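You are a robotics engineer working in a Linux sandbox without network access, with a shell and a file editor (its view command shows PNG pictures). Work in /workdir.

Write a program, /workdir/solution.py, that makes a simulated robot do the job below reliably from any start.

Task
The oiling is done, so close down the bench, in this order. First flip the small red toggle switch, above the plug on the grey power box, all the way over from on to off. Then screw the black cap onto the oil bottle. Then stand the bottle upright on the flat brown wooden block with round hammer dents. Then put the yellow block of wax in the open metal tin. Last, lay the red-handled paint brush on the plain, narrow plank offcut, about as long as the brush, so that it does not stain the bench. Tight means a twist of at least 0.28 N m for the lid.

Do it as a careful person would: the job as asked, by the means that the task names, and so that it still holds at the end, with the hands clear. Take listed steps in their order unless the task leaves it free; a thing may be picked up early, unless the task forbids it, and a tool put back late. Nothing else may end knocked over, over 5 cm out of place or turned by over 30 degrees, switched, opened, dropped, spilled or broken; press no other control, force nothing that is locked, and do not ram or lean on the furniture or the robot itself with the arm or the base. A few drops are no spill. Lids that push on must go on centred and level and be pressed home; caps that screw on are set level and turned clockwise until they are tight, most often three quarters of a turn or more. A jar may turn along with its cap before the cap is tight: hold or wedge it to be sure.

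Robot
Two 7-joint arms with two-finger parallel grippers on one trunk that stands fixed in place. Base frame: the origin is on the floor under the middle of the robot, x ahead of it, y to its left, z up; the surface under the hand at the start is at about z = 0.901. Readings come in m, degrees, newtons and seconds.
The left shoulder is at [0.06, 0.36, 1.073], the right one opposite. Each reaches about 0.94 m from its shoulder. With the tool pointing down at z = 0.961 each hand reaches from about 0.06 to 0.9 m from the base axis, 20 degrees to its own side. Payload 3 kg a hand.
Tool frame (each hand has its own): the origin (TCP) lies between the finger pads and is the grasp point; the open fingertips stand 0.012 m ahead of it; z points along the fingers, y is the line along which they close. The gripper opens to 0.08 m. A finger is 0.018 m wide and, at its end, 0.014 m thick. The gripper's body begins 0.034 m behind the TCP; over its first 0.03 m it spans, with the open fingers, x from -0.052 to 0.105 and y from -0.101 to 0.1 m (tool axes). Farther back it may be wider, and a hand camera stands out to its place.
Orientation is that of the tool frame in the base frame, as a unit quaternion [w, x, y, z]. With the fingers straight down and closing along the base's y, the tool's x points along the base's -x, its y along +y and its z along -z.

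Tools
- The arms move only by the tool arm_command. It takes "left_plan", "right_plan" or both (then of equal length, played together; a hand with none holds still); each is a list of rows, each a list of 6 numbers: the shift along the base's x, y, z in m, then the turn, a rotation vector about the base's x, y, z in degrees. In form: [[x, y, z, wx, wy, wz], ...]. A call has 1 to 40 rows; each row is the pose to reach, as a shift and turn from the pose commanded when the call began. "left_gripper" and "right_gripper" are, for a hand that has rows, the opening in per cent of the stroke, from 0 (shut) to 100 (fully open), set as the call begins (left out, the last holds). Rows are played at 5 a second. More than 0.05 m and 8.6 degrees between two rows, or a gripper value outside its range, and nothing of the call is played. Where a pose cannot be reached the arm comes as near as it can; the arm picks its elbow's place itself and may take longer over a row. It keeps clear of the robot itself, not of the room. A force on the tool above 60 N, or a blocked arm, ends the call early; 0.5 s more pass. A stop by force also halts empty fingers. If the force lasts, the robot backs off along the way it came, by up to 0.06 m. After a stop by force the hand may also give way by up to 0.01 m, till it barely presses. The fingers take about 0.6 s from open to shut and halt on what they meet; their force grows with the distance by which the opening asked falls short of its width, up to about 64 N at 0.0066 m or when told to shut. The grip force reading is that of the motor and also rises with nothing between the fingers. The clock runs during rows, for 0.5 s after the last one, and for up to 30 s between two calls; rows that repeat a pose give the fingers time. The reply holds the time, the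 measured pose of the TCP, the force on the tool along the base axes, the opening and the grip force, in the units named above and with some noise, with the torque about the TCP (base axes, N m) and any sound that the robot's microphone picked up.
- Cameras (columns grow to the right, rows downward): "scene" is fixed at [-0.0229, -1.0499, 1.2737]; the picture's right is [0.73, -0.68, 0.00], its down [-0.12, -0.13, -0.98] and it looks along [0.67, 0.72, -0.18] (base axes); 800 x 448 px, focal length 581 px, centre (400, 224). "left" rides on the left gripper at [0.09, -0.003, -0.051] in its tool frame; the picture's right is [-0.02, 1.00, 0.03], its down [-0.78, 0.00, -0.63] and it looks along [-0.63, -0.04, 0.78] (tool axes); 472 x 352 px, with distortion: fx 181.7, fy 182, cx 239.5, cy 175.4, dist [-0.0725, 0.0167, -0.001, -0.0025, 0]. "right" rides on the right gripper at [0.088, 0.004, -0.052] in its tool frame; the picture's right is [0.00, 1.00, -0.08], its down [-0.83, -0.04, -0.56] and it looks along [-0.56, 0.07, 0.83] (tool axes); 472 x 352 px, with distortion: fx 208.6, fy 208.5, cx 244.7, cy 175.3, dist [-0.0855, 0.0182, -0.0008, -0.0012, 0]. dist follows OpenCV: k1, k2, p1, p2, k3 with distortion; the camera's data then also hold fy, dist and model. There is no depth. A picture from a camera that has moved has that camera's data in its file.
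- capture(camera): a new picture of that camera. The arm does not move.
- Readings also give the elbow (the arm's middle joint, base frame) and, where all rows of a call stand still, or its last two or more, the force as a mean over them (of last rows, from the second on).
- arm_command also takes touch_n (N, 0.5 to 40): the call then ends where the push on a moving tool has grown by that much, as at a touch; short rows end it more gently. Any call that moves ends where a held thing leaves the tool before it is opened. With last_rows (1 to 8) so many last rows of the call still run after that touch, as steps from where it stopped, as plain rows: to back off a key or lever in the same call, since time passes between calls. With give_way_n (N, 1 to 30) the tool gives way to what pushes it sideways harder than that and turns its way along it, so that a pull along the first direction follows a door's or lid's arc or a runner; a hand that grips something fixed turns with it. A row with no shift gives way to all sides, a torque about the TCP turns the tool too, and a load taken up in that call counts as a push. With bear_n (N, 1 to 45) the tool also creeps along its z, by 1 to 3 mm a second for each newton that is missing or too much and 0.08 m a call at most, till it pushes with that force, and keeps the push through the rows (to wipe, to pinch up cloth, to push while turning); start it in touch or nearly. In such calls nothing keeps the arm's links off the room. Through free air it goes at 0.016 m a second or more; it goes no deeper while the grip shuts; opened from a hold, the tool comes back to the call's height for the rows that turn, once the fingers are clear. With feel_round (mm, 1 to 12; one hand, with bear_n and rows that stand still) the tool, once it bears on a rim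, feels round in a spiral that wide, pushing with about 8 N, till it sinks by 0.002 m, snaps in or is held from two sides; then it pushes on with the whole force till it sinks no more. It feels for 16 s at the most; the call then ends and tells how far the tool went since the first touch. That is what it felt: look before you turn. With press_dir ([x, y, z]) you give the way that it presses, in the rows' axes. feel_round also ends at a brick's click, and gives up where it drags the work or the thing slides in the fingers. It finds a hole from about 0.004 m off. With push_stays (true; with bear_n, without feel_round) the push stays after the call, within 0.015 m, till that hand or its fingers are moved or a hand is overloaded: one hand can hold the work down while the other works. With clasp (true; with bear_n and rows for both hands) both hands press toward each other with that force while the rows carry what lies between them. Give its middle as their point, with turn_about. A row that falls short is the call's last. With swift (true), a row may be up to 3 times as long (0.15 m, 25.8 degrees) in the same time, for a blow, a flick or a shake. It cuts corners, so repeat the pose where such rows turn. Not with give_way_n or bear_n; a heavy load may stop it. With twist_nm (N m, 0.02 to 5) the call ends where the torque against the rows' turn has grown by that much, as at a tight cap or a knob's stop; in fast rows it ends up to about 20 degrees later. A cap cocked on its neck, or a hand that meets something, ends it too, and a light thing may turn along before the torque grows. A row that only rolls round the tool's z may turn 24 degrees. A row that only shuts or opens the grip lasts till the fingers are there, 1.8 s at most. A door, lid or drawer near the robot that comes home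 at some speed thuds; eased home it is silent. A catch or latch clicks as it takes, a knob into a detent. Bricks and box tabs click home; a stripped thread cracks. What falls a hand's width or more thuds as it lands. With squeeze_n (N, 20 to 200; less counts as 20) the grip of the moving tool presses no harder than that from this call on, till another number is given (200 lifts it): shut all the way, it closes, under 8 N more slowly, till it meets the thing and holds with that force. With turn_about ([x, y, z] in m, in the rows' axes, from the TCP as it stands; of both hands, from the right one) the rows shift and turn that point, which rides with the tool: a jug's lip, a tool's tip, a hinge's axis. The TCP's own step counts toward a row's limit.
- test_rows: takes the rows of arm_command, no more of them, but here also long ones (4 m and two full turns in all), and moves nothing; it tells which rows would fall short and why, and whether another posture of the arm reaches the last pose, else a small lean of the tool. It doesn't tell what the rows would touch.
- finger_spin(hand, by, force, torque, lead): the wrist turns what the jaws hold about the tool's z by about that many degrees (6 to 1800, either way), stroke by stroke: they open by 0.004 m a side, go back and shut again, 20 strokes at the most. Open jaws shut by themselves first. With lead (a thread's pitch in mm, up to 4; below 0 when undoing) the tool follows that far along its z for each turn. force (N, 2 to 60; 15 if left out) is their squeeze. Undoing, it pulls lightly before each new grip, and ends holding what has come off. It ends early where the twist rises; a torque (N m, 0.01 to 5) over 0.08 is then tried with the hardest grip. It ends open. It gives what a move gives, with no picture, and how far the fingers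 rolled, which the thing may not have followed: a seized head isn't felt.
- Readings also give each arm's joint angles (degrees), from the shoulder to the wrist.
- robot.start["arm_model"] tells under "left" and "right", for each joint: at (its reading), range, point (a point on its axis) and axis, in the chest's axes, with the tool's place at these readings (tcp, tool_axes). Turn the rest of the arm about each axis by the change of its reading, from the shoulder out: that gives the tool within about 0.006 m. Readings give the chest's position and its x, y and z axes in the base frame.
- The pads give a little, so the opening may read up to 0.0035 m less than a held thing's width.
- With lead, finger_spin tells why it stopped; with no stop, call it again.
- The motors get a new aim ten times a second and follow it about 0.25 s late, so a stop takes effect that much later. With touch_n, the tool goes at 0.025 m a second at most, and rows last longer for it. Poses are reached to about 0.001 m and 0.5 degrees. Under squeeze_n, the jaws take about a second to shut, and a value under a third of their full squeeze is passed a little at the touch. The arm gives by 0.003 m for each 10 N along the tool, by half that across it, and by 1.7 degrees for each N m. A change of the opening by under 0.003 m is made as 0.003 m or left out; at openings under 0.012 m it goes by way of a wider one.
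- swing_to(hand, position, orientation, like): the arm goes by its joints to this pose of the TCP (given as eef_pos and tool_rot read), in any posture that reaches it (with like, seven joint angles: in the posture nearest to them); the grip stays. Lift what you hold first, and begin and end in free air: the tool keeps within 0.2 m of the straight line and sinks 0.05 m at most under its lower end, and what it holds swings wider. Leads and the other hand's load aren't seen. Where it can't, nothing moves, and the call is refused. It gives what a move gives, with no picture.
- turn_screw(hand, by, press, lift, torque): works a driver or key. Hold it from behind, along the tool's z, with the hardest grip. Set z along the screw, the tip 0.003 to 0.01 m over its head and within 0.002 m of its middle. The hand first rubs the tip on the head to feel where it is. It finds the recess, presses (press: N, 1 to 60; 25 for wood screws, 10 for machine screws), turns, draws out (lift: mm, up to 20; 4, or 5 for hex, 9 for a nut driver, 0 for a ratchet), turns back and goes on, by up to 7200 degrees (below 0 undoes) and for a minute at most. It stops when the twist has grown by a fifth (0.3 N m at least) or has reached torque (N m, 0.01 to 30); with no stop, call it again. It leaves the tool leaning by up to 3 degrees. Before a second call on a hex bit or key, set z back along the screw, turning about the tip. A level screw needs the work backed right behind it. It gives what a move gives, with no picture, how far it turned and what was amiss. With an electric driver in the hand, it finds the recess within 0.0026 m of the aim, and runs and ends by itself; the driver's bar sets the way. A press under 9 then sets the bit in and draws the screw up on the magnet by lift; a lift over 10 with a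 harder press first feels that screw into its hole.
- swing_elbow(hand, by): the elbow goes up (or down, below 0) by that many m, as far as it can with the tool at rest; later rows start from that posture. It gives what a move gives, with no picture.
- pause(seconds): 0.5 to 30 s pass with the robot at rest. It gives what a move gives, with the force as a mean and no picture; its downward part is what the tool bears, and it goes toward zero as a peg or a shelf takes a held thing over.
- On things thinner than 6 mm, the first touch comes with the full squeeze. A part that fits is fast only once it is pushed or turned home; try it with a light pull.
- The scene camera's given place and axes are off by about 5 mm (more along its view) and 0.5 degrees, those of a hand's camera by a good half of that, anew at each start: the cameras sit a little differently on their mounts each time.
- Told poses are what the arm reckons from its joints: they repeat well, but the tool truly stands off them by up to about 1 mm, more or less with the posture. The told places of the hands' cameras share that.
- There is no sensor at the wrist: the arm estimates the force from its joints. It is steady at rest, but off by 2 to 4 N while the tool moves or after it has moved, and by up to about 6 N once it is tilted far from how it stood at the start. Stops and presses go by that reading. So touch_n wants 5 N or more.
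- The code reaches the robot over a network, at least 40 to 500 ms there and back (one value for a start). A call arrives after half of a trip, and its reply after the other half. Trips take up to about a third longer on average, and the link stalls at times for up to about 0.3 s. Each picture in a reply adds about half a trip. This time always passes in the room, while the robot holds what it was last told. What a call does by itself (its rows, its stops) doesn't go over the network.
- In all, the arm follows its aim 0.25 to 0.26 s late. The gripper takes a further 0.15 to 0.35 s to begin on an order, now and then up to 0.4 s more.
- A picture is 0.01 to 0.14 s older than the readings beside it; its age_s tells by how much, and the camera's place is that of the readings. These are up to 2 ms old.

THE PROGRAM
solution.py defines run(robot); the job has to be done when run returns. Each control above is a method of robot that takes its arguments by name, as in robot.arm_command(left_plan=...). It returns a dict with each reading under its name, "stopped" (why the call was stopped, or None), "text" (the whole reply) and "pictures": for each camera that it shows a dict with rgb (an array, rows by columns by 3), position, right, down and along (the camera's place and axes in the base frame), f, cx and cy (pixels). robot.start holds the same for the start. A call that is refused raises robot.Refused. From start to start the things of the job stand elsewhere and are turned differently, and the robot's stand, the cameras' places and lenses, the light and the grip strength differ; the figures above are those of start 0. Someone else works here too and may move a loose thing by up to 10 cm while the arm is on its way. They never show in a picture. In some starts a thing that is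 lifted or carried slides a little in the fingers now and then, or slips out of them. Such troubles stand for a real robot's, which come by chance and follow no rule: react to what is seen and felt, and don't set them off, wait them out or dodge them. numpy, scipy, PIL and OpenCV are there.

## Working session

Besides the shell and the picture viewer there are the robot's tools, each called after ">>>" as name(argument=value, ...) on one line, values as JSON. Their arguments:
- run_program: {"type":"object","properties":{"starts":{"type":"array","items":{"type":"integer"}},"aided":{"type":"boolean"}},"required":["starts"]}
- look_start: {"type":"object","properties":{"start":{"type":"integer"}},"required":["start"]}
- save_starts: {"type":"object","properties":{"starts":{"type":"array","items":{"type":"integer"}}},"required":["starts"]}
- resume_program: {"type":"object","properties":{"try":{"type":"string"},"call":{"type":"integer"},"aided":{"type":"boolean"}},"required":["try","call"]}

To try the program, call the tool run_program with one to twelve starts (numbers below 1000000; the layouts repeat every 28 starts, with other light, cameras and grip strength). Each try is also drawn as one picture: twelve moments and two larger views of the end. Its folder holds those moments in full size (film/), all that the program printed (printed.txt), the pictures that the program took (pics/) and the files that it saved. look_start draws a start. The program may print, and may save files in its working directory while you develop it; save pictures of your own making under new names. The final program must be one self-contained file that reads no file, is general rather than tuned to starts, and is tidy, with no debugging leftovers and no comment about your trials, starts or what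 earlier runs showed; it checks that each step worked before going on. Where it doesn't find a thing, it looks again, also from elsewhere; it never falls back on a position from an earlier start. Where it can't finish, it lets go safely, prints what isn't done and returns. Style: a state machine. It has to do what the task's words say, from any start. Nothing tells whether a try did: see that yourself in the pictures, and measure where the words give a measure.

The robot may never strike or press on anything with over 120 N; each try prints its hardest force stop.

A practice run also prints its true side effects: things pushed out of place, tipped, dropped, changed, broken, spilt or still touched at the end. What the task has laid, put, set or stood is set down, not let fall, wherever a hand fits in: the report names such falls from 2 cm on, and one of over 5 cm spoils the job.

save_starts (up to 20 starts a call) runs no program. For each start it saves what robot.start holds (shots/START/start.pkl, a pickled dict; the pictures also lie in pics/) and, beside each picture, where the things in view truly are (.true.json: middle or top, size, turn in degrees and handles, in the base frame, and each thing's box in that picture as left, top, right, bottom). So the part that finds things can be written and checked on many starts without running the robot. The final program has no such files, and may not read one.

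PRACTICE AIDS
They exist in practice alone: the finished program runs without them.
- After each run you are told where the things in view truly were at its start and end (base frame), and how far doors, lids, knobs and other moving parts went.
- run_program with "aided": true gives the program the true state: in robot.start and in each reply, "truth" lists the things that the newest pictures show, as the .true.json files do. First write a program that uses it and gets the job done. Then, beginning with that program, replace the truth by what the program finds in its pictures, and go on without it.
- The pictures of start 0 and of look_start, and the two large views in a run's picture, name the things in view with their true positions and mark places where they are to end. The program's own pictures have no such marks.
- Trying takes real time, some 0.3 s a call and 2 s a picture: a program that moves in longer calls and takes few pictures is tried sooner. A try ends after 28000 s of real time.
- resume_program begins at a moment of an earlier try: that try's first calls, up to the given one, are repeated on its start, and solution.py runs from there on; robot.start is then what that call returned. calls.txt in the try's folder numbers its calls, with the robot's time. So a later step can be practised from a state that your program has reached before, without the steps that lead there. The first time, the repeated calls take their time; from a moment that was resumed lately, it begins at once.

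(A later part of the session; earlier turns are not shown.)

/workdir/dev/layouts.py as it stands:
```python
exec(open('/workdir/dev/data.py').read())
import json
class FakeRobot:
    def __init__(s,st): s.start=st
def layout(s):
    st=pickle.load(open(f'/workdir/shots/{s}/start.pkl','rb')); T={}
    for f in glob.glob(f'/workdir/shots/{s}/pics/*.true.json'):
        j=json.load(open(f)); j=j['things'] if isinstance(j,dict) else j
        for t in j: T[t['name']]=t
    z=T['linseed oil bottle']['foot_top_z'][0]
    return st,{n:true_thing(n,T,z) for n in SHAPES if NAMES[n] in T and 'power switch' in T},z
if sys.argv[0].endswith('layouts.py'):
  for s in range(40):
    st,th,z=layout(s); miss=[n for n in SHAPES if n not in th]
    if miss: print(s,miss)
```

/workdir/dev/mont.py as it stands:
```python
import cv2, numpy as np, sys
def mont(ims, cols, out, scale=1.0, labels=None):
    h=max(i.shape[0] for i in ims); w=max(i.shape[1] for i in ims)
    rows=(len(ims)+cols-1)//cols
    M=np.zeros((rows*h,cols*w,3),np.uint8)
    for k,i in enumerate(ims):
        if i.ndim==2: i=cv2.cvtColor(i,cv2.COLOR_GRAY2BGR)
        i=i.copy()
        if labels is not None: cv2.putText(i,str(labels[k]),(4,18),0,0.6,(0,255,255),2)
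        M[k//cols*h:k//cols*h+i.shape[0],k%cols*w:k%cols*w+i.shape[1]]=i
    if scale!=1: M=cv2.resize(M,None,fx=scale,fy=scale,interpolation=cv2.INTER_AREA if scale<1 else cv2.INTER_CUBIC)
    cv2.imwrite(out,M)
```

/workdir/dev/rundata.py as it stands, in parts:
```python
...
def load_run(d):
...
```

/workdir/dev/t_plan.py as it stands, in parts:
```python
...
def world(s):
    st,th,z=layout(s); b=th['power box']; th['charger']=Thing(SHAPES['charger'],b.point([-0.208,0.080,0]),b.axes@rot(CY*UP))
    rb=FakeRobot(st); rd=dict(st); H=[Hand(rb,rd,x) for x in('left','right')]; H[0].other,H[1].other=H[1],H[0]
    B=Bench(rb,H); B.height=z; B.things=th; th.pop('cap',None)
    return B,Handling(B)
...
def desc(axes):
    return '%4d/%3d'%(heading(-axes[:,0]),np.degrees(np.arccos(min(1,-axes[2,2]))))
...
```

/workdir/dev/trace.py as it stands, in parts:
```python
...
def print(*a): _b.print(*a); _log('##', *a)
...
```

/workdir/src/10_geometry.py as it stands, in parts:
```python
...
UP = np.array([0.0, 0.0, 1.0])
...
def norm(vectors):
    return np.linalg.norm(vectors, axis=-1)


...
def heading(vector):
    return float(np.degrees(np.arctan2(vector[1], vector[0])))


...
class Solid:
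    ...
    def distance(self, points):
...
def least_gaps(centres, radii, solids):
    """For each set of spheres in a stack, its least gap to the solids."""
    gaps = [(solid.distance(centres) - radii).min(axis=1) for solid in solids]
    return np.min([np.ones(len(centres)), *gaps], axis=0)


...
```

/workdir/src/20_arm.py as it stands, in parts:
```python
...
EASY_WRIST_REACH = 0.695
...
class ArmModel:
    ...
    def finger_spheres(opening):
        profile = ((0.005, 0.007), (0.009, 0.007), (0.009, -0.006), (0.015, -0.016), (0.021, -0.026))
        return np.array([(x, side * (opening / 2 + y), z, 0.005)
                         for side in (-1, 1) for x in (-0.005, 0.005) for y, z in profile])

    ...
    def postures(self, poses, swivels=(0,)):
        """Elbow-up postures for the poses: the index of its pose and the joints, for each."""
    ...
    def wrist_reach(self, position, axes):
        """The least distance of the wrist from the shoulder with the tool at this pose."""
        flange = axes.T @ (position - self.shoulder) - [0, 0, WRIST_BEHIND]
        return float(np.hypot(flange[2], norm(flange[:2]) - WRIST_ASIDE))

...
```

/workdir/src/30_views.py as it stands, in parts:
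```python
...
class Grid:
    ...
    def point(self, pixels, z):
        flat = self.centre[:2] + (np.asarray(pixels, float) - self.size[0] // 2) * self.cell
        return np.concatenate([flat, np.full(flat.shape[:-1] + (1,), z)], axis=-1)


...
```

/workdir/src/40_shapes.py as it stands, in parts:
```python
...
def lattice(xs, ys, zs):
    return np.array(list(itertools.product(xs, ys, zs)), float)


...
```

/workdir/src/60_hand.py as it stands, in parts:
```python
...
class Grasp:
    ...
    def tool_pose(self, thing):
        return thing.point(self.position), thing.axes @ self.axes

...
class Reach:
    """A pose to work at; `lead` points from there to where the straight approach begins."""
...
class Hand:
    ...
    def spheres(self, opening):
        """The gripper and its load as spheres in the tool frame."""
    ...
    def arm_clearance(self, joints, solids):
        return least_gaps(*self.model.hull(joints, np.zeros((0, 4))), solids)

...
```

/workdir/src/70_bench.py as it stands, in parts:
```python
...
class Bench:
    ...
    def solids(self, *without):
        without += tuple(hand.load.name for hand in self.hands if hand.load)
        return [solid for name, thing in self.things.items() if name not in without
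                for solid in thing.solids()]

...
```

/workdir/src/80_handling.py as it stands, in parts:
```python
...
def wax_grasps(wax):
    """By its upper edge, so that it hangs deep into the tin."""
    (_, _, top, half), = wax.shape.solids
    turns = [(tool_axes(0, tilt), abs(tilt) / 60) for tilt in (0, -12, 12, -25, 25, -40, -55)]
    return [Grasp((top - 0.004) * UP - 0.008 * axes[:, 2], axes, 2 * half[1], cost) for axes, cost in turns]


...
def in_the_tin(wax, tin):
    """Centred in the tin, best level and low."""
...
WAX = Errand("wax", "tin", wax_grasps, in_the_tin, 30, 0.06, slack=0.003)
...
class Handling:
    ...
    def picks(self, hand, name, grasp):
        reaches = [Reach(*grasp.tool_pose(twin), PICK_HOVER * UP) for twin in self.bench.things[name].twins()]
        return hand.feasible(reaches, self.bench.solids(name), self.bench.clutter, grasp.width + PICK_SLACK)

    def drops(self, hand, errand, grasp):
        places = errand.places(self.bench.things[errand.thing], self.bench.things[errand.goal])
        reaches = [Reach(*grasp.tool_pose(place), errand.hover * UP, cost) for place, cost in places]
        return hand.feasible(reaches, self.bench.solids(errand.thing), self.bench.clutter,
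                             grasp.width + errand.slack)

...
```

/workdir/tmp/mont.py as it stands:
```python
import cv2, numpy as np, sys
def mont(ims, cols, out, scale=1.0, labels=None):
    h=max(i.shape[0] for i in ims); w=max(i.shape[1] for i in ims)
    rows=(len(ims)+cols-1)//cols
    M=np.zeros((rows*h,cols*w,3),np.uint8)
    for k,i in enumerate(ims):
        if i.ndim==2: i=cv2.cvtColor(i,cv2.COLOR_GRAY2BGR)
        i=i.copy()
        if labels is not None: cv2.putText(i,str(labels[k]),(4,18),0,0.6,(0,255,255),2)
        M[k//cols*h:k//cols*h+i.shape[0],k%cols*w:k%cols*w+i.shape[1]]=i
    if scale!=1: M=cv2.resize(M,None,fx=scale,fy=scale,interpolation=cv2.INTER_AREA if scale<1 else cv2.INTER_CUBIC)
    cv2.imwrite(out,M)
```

View /workdir/tmp/a.png

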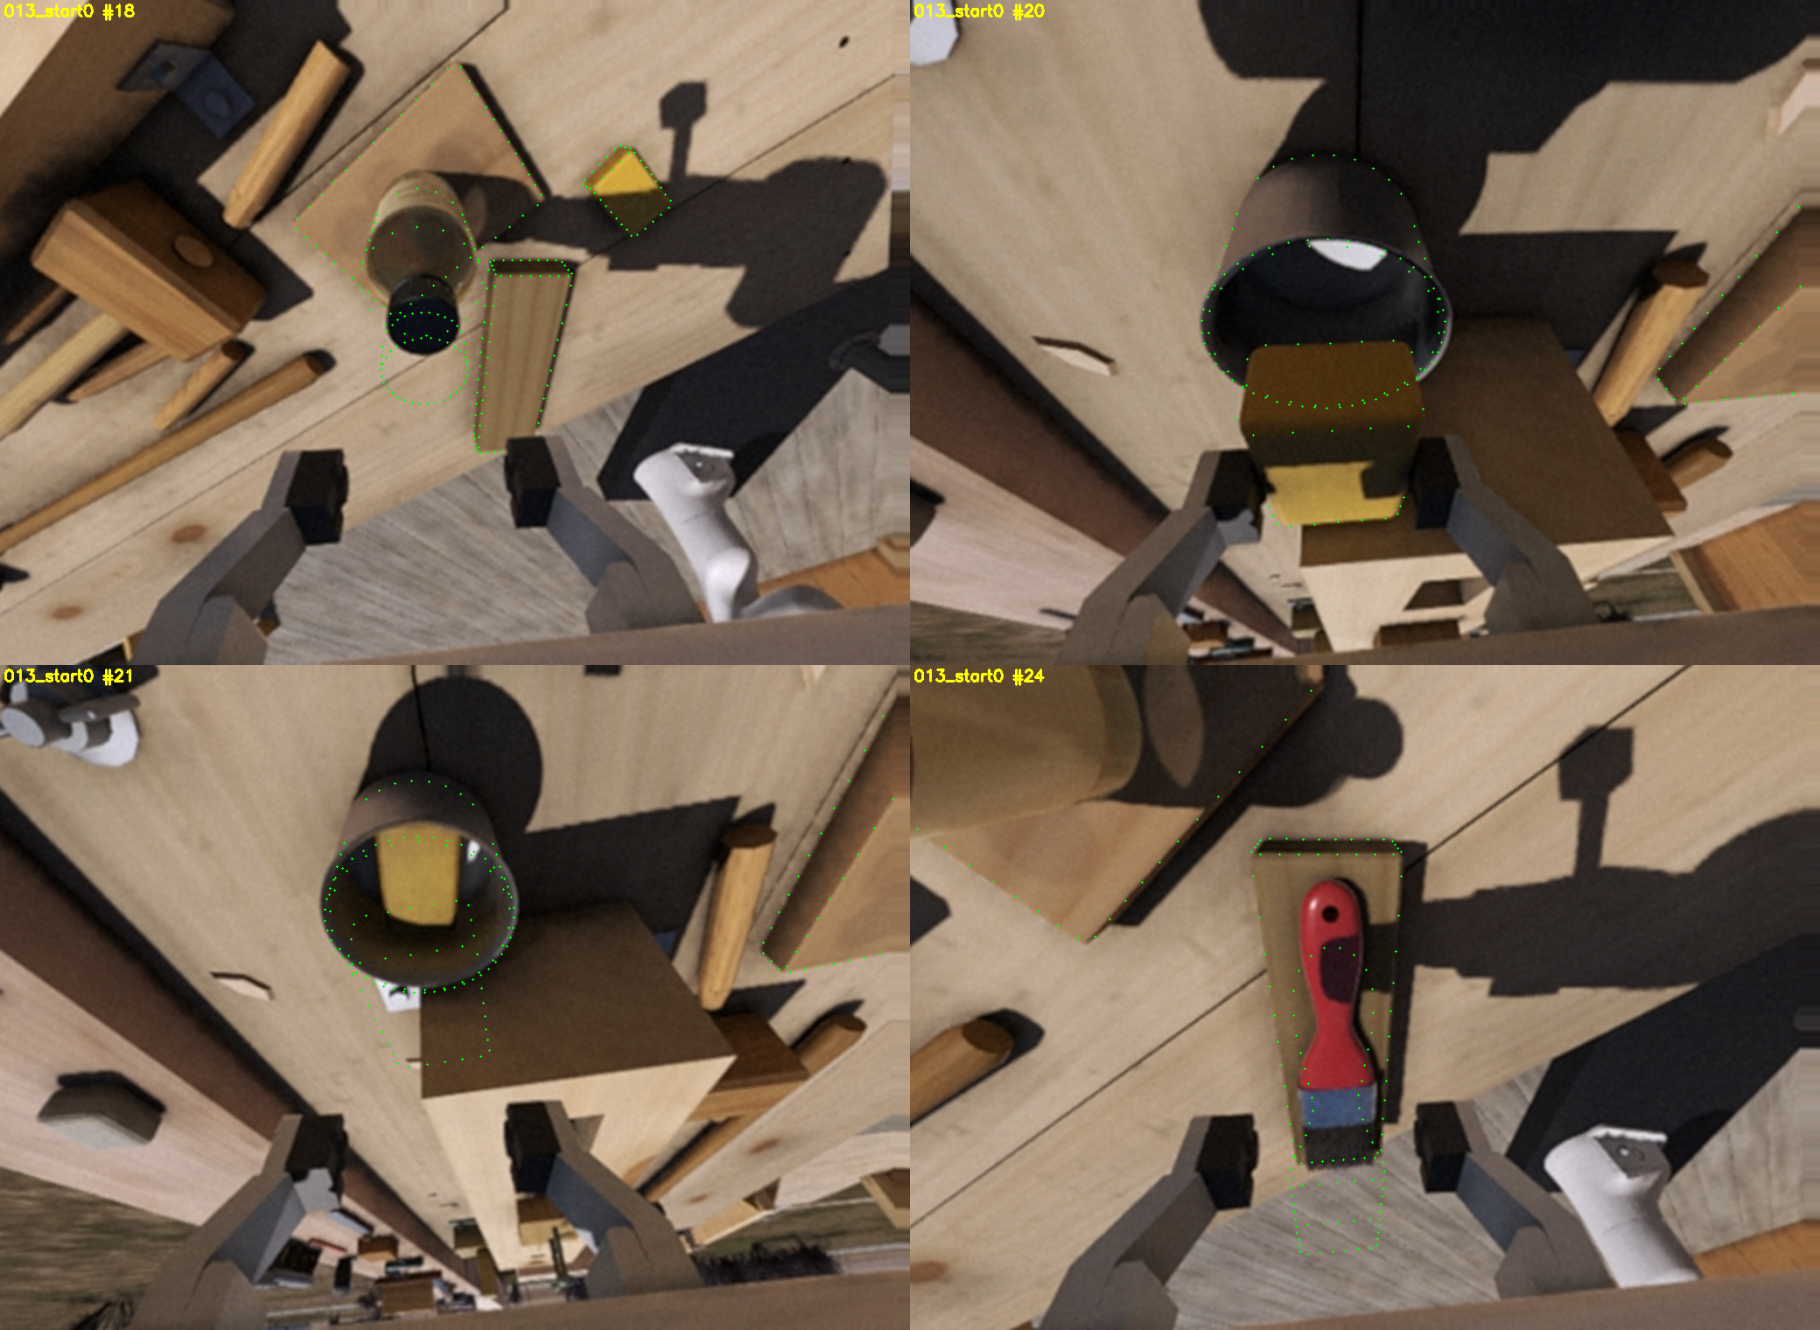

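```bash
cd /workdir && cat > tmp/q.py <<'E'
exec(open('/workdir/dev/rundata.py').read())
V,K,m=load_run('013_start0')
for i in (19,20,21,24):
    for n in('beeswax block','open tin'): print(i,{k:v for k,v in V[i].truth[n].items() if k!='box'})
print(V[24].truth['lid'],V[24].truth['linseed oil bottle'],V[24].truth['paint brush'])
E
python tmp/q.py; cat dev/data.py dev/crop.py; python - <<'E'
exec(open('/workdir/dev/layouts.py').read())
for s in range(28):
    st,th,z=layout(s); b=th['beam']; t=th['tin']; w=th['wax']
    sh=np.array([[0.06,0.36],[0.06,-0.36]])
    print(s,'tin',np.round(t.position[:2],3),'d',np.round(norm(t.position[:2]-sh),2),'in beam frame',np.round(((t.position-b.position)@b.axes)[:2],3),'beam yaw %.0f'%b.yaw,'wax d',np.round(norm(w.position[:2]-sh),2))
E
```

```text
19 {'name': 'beeswax block', 'centre': [0.491, -0.276, 0.913], 'size': [0.065, 0.04, 0.024], 'yaw': -36.0, 'tilt': 0, 'foot_top_z': [0.901, 0.925]}
19 {'name': 'open tin', 'centre': [0.838, -0.492, 0.932], 'size': [0.087, 0.085, 0.062], 'yaw': 87.0, 'tilt': 0, 'foot_top_z': [0.901, 0.963]}
20 {'name': 'beeswax block', 'centre': [0.838, -0.49, 1.002], 'size': [0.065, 0.04, 0.024], 'yaw': -140.0, 'tilt': 0, 'foot_top_z': [0.99, 1.014]}
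20 {'name': 'open tin', 'centre': [0.838, -0.492, 0.932], 'size': [0.087, 0.085, 0.062], 'yaw': 87.0, 'tilt': 0, 'foot_top_z': [0.901, 0.963]}
21 {'name': 'beeswax block', 'centre': [0.835, -0.495, 0.922], 'size': [0.065, 0.04, 0.024], 'yaw': -151.0, 'tilt': 3, 'foot_top_z': [0.908, 0.936]}
21 {'name': 'open tin', 'centre': [0.835, -0.495, 0.932], 'size': [0.087, 0.085, 0.062], 'yaw': 88.0, 'tilt': 0, 'foot_top_z': [0.901, 0.963]}
24 {'name': 'beeswax block', 'centre': [0.835, -0.495, 0.922], 'size': [0.065, 0.04, 0.024], 'yaw': -151.0, 'tilt': 3, 'foot_top_z': [0.908, 0.936]}
24 {'name': 'open tin', 'centre': [0.835, -0.495, 0.932], 'size': [0.087, 0.085, 0.062], 'yaw': 88.0, 'tilt': 0, 'foot_top_z': [0.901, 0.963]}
{'name': 'lid', 'centre': [0.669, -0.25, 1.092], 'size': [0.032, 0.032, 0.016], 'yaw': 119.0, 'tilt': 0, 'foot_top_z': [1.084, 1.1]} {'name': 'linseed oil bottle', 'centre': [0.669, -0.25, 1.012], 'size': [0.064, 0.064, 0.168], 'yaw': 117.0, 'tilt': 0, 'foot_top_z': [0.928, 1.096]} {'name': 'paint brush', 'centre': [0.555, -0.081, 0.945], 'size': [0.22, 0.051, 0.017], 'yaw': 94.0, 'tilt': 0, 'foot_top_z': [0.937, 0.954], 'handles': [[0.56, -0.145, 0.945]]}
import glob,pickle,re,time,sys,os
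os.environ.setdefault('OPENBLAS_NUM_THREADS','1')
sys.path.insert(0,'/workdir/dev')
from mont import mont
for f in sorted(glob.glob('/workdir/src/*.py')): exec(compile(open(f).read(),f,'exec'))
cv2.setNumThreads(1)
np.set_printoptions(precision=1,suppress=True,linewidth=200)
RUNS={int(re.search(r'start(\d+)',d).group(1)):d for d in sorted(glob.glob('/workdir/runs/00[89]_*')+glob.glob('/workdir/data/*'))}
def load(s,cal=True):
    P=[p for p in pickle.load(open(RUNS[s]+'/pics.pkl','rb')) if p['cam']!='scene']
    st=dict(P[0]['readings']); st['pictures']={p['cam']:p for p in P[:2]}
    M={h:ArmModel(st,h) for h in('left','right')}; mounts={h:np.zeros(6) for h in M}
    V=[]
    for p in P:
        r=p['readings']; C=[M[h].hull(np.array(r[h+'_joint angles']),np.vstack([M[h].body,M[h].finger_spheres(r[h+'_opening'])]+([p['load'][h]] if 'load' in p else []))) for h in M]
        v=View(p,mounts[p['cam']],np.vstack([c[0][0] for c in C]),np.concatenate([c[1] for c in C])); v.tag=p['tag']; v.truth=p['truth']; v.cam=p['cam']; v.readings=r; V.append(v)
    T={}
    for p in P[::-1]: T.update(p['truth'])
    S=[v for v in V if v.tag=='survey']; mid=np.mean([v.position[1] for v in S[2:]])
    z=None
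    if cal:
        f=RUNS[s]+'/cal.pkl'
        if cal=='new' or not os.path.exists(f):
            z=calibrate(S,list(mounts.values()),Grid(np.array([0.65,mid]),0.55,0.002)); pickle.dump((z,mounts),open(f,'wb'))
        else:
            z,m=pickle.load(open(f,'rb'))
            for h in m: mounts[h][:]=m[h]
        for v in V: v.apply_mount()
    return V,T,z,mounts,mid
NAMES={'cap':'lid','bottle':'linseed oil bottle','tin':'open tin','brush':'paint brush','wax':'beeswax block','block':'striking block','offcut':'wood offcut','charger':'battery charger','power box':'power switch','beam':'open tin'}
def true_thing(n,T,z):
    sw=T['power switch']; piv=np.array(sw['pivot']); v=unit(np.array(sw['axis'])); u=np.cross(v,UP)
    if n=='power box': return Thing(SHAPES[n],at_height(piv,z),rot(heading(u)*UP))
    if n=='beam': return Thing(SHAPES[n],at_height(piv-0.178*u+0.31*v,z),rot(heading(v)*UP))
    t=T[NAMES[n]]; sc={'block':t['size'][1]/0.161,'offcut':t['size'][0]/0.235}.get(n,1)
    return Thing(SHAPES[n],at_height(t['centre'],z),rot((t['yaw']+90*(n=='block'))*UP),sc)
exec(open('/workdir/dev/data.py').read())
def crop(v,th,R=None,draw=True,size=200,others=()):
    pts=th.point(th.shape.outline[:,:3]); px=v.project(pts); c=(px.max(0)+px.min(0))/2; R=R or max(12,0.75*np.ptp(px,axis=0).max())
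    k=size/(2*R); A=np.array([[k,0,size/2-k*c[0]],[0,k,size/2-k*c[1]]])
    im=cv2.warpAffine(cv2.cvtColor((v.rgb*(0.6+0.4*v.clear[...,None])).clip(0,255).astype(np.uint8),cv2.COLOR_RGB2BGR),A,(size,size),flags=cv2.INTER_CUBIC)
    if draw:
      for t,col in [(th,(0,255,0))]+[(o,(255,0,255)) for o in others]:
        for view,points,*_ in Evidence(t,[v]).parts:
            for q in v.project(t.point(points))@A[:,:2].T+A[:,2]: cv2.circle(im,(int(q[0]+.5),int(q[1]+.5)),0,col,-1)
    return im
if __name__=='__main__' and sys.argv[0].endswith('crop.py'):
    n=sys.argv[1]; ims=[]; L=[]
    for s in map(int,sys.argv[2:]):
        V,T,z,m,mid=load(s); tt=true_thing(n,T,z)
        for v in V:
            e=Evidence(tt,[v])
            if e.parts and v.tag in('survey',NAMES[n]): ims.append(crop(v,tt)); L.append('%d %.2f %.2f'%(s,e.rate([tt])[0],e.colours(tt)))
    mont(ims,9,'/workdir/tmp/a.png',1,L)
0 tin [ 0.8 -0.5] d [1.1 0.8] in beam frame [-0.1 -0.1] beam yaw 40 wax d [0.8 0.4]
1 tin [ 0.9 -0.5] d [1.2 0.8] in beam frame [-0.1  0. ] beam yaw 44 wax d [0.9 0.6]
2 tin [0.8 0.5] d [0.8 1.1] in beam frame [-0.  -0.1] beam yaw 95 wax d [0.6 0.7]
3 tin [ 0.9 -0.4] d [1.1 0.8] in beam frame [-0.1 -0.1] beam yaw 40 wax d [0.8 0.4]
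4 tin [0.8 0.5] d [0.8 1.1] in beam frame [-0.1 -0. ] beam yaw 92 wax d [0.6 0.8]
5 tin [ 0.9 -0.2] d [1.  0.9] in beam frame [-0.1  0. ] beam yaw 49 wax d [0.9 0.6]
6 tin [ 0.9 -0.3] d [1.1 0.9] in beam frame [-0.  0.] beam yaw 47 wax d [0.8 0.4]
7 tin [ 0.9 -0.3] d [1.  0.8] in beam frame [-0.1 -0. ] beam yaw 44 wax d [0.8 0.6]
8 tin [ 0.9 -0.4] d [1.1 0.8] in beam frame [-0.1 -0.1] beam yaw 46 wax d [0.9 0.6]
9 tin [ 0.9 -0.3] d [1.1 0.8] in beam frame [-0.   0.1] beam yaw 44 wax d [1.  0.5]
10 tin [ 0.9 -0.3] d [1.1 0.9] in beam frame [-0.  0.] beam yaw 44 wax d [0.9 0.7]
11 tin [ 0.8 -0.3] d [1.  0.7] in beam frame [-0.1  0.1] beam yaw 52 wax d [0.8 0.4]
12 tin [ 0.9 -0.4] d [1.1 0.8] in beam frame [-0.1 -0. ] beam yaw 52 wax d [0.9 0.5]
13 tin [ 0.7 -0.1] d [0.8 0.7] in beam frame [0.1 0.2] beam yaw 38 wax d [0.9 0.5]
14 tin [ 0.9 -0.2] d [1.  0.8] in beam frame [-0.1  0. ] beam yaw 49 wax d [0.9 0.6]
15 tin [ 0.9 -0.1] d [0.9 0.9] in beam frame [-0.  0.] beam yaw 50 wax d [0.8 0.7]
16 tin [ 0.9 -0.3] d [1.1 0.9] in beam frame [-0.1 -0. ] beam yaw 41 wax d [0.9 0.7]
17 tin [ 0.8 -0.4] d [1.  0.8] in beam frame [-0.1  0. ] beam yaw 45 wax d [0.8 0.5]
18 tin [ 0.8 -0.4] d [1.  0.7] in beam frame [-0.1  0. ] beam yaw 49 wax d [0.9 0.5]
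19 tin [ 0.8 -0.4] d [1.  0.7] in beam frame [-0.1  0. ] beam yaw 43 wax d [0.9 0.5]
20 tin [ 0.8 -0.3] d [1.  0.8] in beam frame [-0.1  0. ] beam yaw 44 wax d [0.7 0.4]
21 tin [0.8 0.5] d [0.7 1.1] in beam frame [-0. -0.] beam yaw 95 wax d [0.6 0.8]
22 tin [ 0.9 -0.4] d [1.1 0.9] in beam frame [-0.1 -0.1] beam yaw 50 wax d [1.  0.7]
23 tin [ 0.9 -0.4] d [1.1 0.8] in beam frame [-0.1 -0. ] beam yaw 41 wax d [0.9 0.6]
24 tin [ 0.8 -0.3] d [1.1 0.8] in beam frame [-0.1  0. ] beam yaw 49 wax d [0.9 0.5]
25 tin [ 0.6 -0.1] d [0.7 0.7] in beam frame [-0.2  0.2] beam yaw 89 wax d [0.6 0.6]
26 tin [ 0.9 -0.3] d [1.  0.8] in beam frame [-0.1  0.1] beam yaw 41 wax d [0.8 0.5]
27 tin [ 0.8 -0.2] d [1.  0.8] in beam frame [-0.   0.1] beam yaw 45 wax d [0.7 0.5]
```

```bash
cd /workdir && cat > tmp/q.py <<'E'
exec(open('/workdir/dev/t_plan.py').read())
np.set_printoptions(precision=3)
for s in (8,14,23,5,15,22,6,10,16):
    B,W=world(s); b=B.things['beam']; t=B.things['tin']; h=B.hands[1]; model=h.model
    print(s,t.position,'d %.3f'%norm((t.position-model.shoulder)[:2]),'head %.0f'%heading(t.position-model.shoulder),((t.position-b.position)@b.axes)[:2],'yaw %.0f'%b.yaw)
    if s not in(8,14,23): continue
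    for g in wax_grasps(B.things['wax']):
        places=in_the_tin(B.things['wax'],t); reaches=[Reach(*g.tool_pose(p),0.06*UP,c) for p,c in places]
        stretch = np.array([model.wrist_reach(*reach.hover) for reach in reaches]) - EASY_WRIST_REACH
        positions, axes = np.array([r.position for r in reaches]), np.array([r.axes for r in reaches])
        near=B.solids('wax')
        fg,bg=(least_gaps(positions[:, None] + spheres[:, :3] @ axes.mT, spheres[:, 3], o) for spheres,o in ((model.finger_spheres(0.043), near), (model.body, near + B.clutter)))
        ok=(stretch<0.02)&(fg>0.0005)&(bg>0.002)
        idx,post=model.postures([reaches[i].hover for i in np.flatnonzero(ok)])
        ag=h.arm_clearance(post,near+B.clutter) if len(idx) else []
        print('  ',desc(g.axes),len(W.picks(h,'wax',g)),(stretch<0.02).sum(),((fg>0.0005)&(bg>0.002)).sum(),ok.sum(),len(set(idx)),np.max(ag) if len(ag) else None, len(W.drops(h,WAX,g)),'minstretch',stretch[ok].min() if ok.any() else None)
E
python tmp/q.py
```

```text
8 [ 0.891 -0.432  0.903] d 0.834 head -5 [-0.074 -0.076] yaw 46
      0/  0 0 1450 757 270 270 0.16153408965589328 30 minstretch -0.0925749627496818
      0/ 12 0 1574 871 339 337 0.17012688866353715 28 minstretch -0.0991451651280576
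      0/ 12 0 1574 632 259 258 0.16620028419644423 30 minstretch -0.07741597879335149
      0/ 24 0 1677 835 353 345 0.166874270201894 30 minstretch -0.09922668222161957
      0/ 24 0 1677 722 308 308 0.16537519870016165 30 minstretch -0.05531965216466994
      0/ 39 0 1488 717 201 201 0.16878670919701627 30 minstretch -0.06878177899377369
      0/ 55 0 1455 813 138 136 0.16788858332697973 28 minstretch -0.0877741365386443
14 [ 0.858 -0.242  0.903] d 0.807 head 8 [-0.091  0.013] yaw 49
      0/  0 0 1822 734 410 410 0.16537954916424602 29 minstretch -0.12027152696376575
      0/ 12 0 1957 760 446 446 0.16715386882419214 30 minstretch -0.1265928045708733
      0/ 12 0 1957 633 424 424 0.16844278590246306 30 minstretch -0.10489141829774618
      0/ 24 0 1973 717 456 455 0.17169435502746155 22 minstretch -0.1245970317554157
      0/ 24 0 1973 757 456 456 0.1717832204766342 25 minstretch -0.08280683323686189
      0/ 39 0 1931 659 424 424 0.17524269777731133 24 minstretch -0.09643953586157028
      0/ 55 0 1810 782 292 291 0.1738894497997691 29 minstretch -0.11522695262793836
23 [ 0.879 -0.402  0.902] d 0.820 head -3 [-0.096 -0.032] yaw 41
      0/  0 0 1616 733 324 324 0.14655378458961454 20 minstretch -0.10694797210708218
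      0/ 12 0 1791 786 373 372 0.13996963726852613 29 minstretch -0.11332588340220229
      0/ 12 0 1791 694 401 401 0.14200068995781207 30 minstretch -0.09180586984168704
      0/ 24 0 1841 801 414 412 0.14734061259360037 18 minstretch -0.06977326383463778
      0/ 24 0 1841 846 418 416 0.14745733118992566 20 minstretch -0.06977326383463778
      0/ 39 0 1773 744 370 370 0.15622614458375356 20 minstretch -0.08326809672270408
      0/ 55 0 1597 834 179 179 0.15271653799139695 26 minstretch -0.10201700650231904
5 [ 0.931 -0.197  0.899] d 0.886 head 11 [-0.054  0.012] yaw 49
15 [ 0.912 -0.058  0.902] d 0.904 head 20 [-0.042  0.027] yaw 50
22 [ 0.914 -0.409  0.897] d 0.855 head -3 [-0.056 -0.084] yaw 50
6 [ 0.919 -0.275  0.897] d 0.863 head 6 [-0.046  0.003] yaw 47
10 [ 0.929 -0.303  0.901] d 0.871 head 4 [-0.048  0.004] yaw 44
16 [ 0.922 -0.32   0.892] d 0.863 head 3 [-0.075 -0.031] yaw 41
```

```bash
cd /workdir && cat > tmp/q.py <<'E'
exec(open('/workdir/dev/t_plan.py').read())
np.set_printoptions(precision=3)
for s in range(28):
    B,W=world(s); w=B.things['wax']; st,th,z=layout(s)
    o=''
    for nm,w in (('wax',w),('cap',th['cap'])):
        pts=w.point(w.shape.outline[:,:3])
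        d={n:min(so.distance(pts).min() for so in t.solids()) for n,t in B.things.items() if n!=nm}
        o+=' %s '%nm+str({n:round(float(x),3) for n,x in d.items() if x<0.06})
    print(s,o)
E
python tmp/q.py; python - <<'E'
import sys; sys.path.insert(0,'/workdir/dev')
from mont import mont
import cv2,glob
ims=[cv2.imread(glob.glob(f'/workdir/shots/{s}/pics/*{c}.png')[0]) for c in('right','left') for s in (8,14,23)]
mont(ims,3,'/workdir/tmp/a.png',1.2,['8','14','23']*2)
E
```

```text
Traceback (most recent call last):
  File "/workdir/tmp/q.py", line 6, in <module>
    for nm,w in (('wax',w),('cap',th['cap'])):
                                  ~~^^^^^^^
KeyError: 'cap'
```

View /workdir/tmp/a.png

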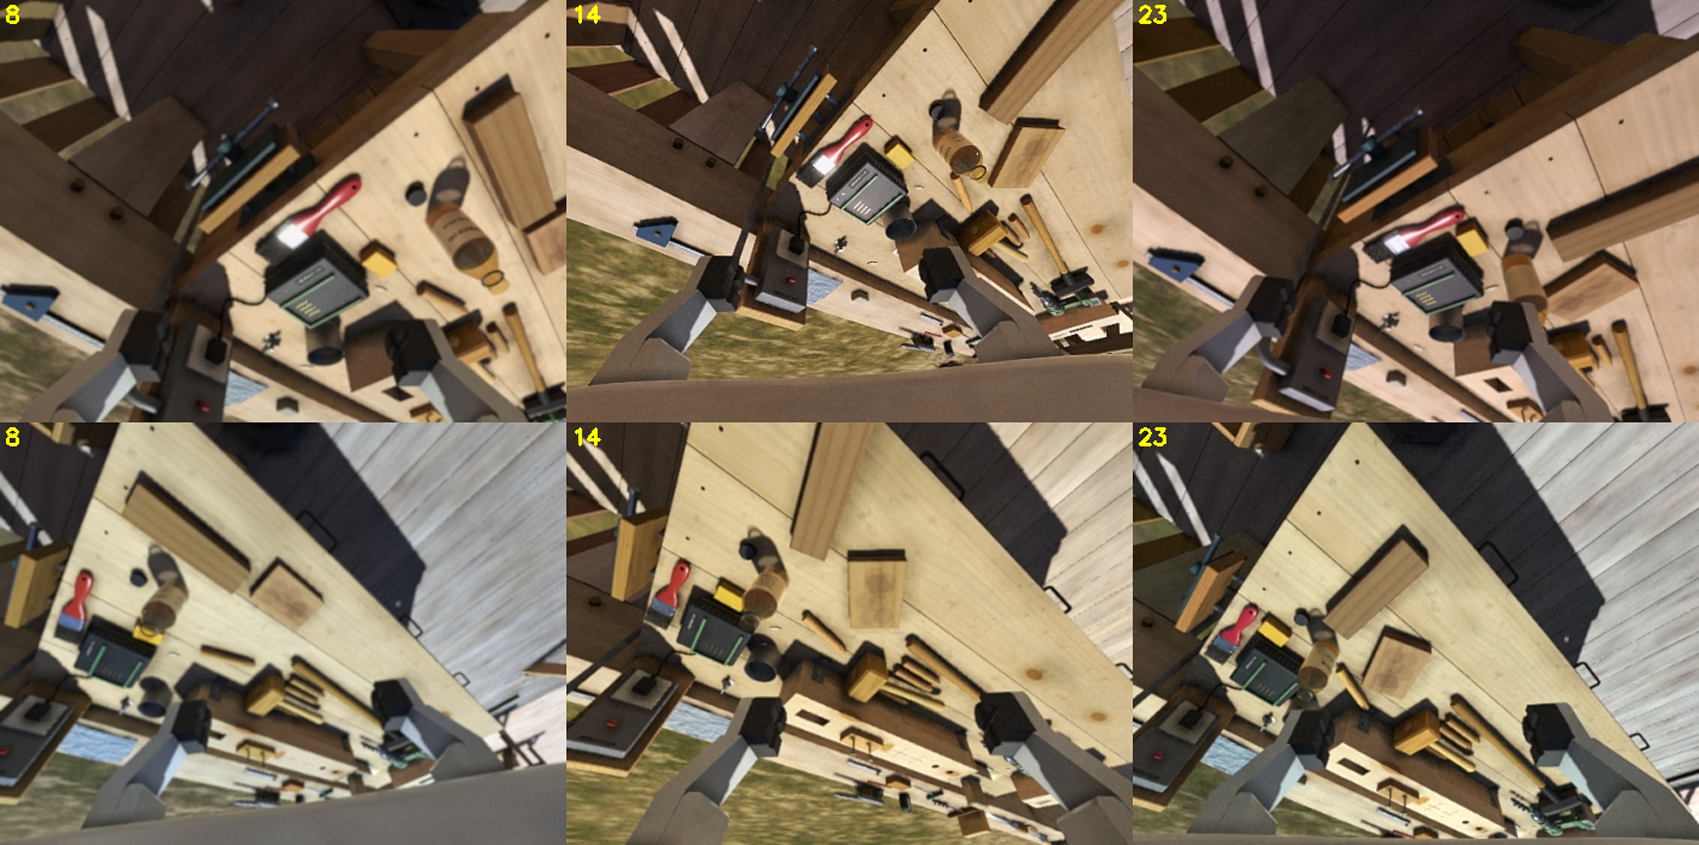

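```bash
cd /workdir && cat > tmp/q.py <<'E'
exec(open('/workdir/dev/t_plan.py').read())
np.set_printoptions(precision=3)
for s in range(40):
    B,W=world(s); w=B.things['wax']; st,th,z=layout(s)
    o=''
    for nm,w in (('wax',w),('cap',th.get('cap')),('brush',th['brush'])):
        if w is None: continue
        pts=w.point(w.shape.outline[:,:3] if nm!='brush' else lattice([-0.075],(-.015,.015),[.01]))
        d={n:min(so.distance(pts).min() for so in t.solids()) for n,t in B.things.items() if n!=nm}
        d={n:round(float(x),3) for n,x in d.items() if x<0.045}
        if d: o+=' %s '%nm+str(d)
    print(s,o)
E
python tmp/q.py
```

```text
0  wax {'bottle': 0.016, 'block': 0.039} brush {'charger': 0.044}
1 
2  brush {'charger': 0.03}
3  wax {'brush': 0.025}
4  wax {'brush': 0.026} brush {'wax': 0.043, 'charger': 0.039}
5  wax {'charger': 0.039} brush {'charger': 0.042}
6  wax {'offcut': 0.024} brush {'charger': 0.044}
7  wax {'brush': 0.032, 'charger': 0.023}
8  wax {'charger': 0.023} cap {'bottle': 0.03}
9  wax {'charger': 0.032} cap {'wax': 0.027}
10  wax {'bottle': 0.036, 'charger': 0.033}
11 
12  wax {'brush': 0.027, 'charger': 0.035} brush {'wax': 0.034}
13  wax {'brush': 0.036, 'charger': 0.032} brush {'wax': 0.043, 'charger': 0.04}
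14  wax {'charger': 0.025} brush {'charger': 0.039}
15  brush {'charger': 0.037}
16  wax {'charger': 0.015} brush {'charger': 0.04}
17  brush {'charger': 0.039}
18  wax {'brush': 0.026} brush {'wax': 0.044, 'charger': 0.035}
19  wax {'bottle': 0.04, 'charger': 0.041} brush {'charger': 0.042}
20  cap {'wax': 0.042}
21 
22  wax {'charger': 0.034} cap {'brush': 0.031} brush {'charger': 0.038}
23  wax {'brush': 0.02, 'charger': 0.023} brush {'wax': 0.02, 'charger': 0.044}
24  cap {'brush': 0.041}
25  wax {'bottle': 0.034, 'tin': 0.043, 'block': 0.039} brush {'charger': 0.03}
26  wax {'offcut': 0.025}
27  brush {'charger': 0.039}
28  wax {'bottle': 0.016, 'block': 0.039} cap {'brush': 0.027} brush {'charger': 0.044}
29 
30  cap {'bottle': 0.034} brush {'charger': 0.03}
31  wax {'brush': 0.025}
32  wax {'brush': 0.026} brush {'wax': 0.043, 'charger': 0.039}
33  wax {'charger': 0.039} brush {'charger': 0.042}
34  wax {'offcut': 0.024} cap {'wax': 0.027} brush {'charger': 0.044}
35  wax {'charger': 0.024, 'brush': 0.033}
36  wax {'charger': 0.023} cap {'bottle': 0.03}
37  wax {'charger': 0.032}
38  wax {'bottle': 0.036, 'charger': 0.034}
39 
```

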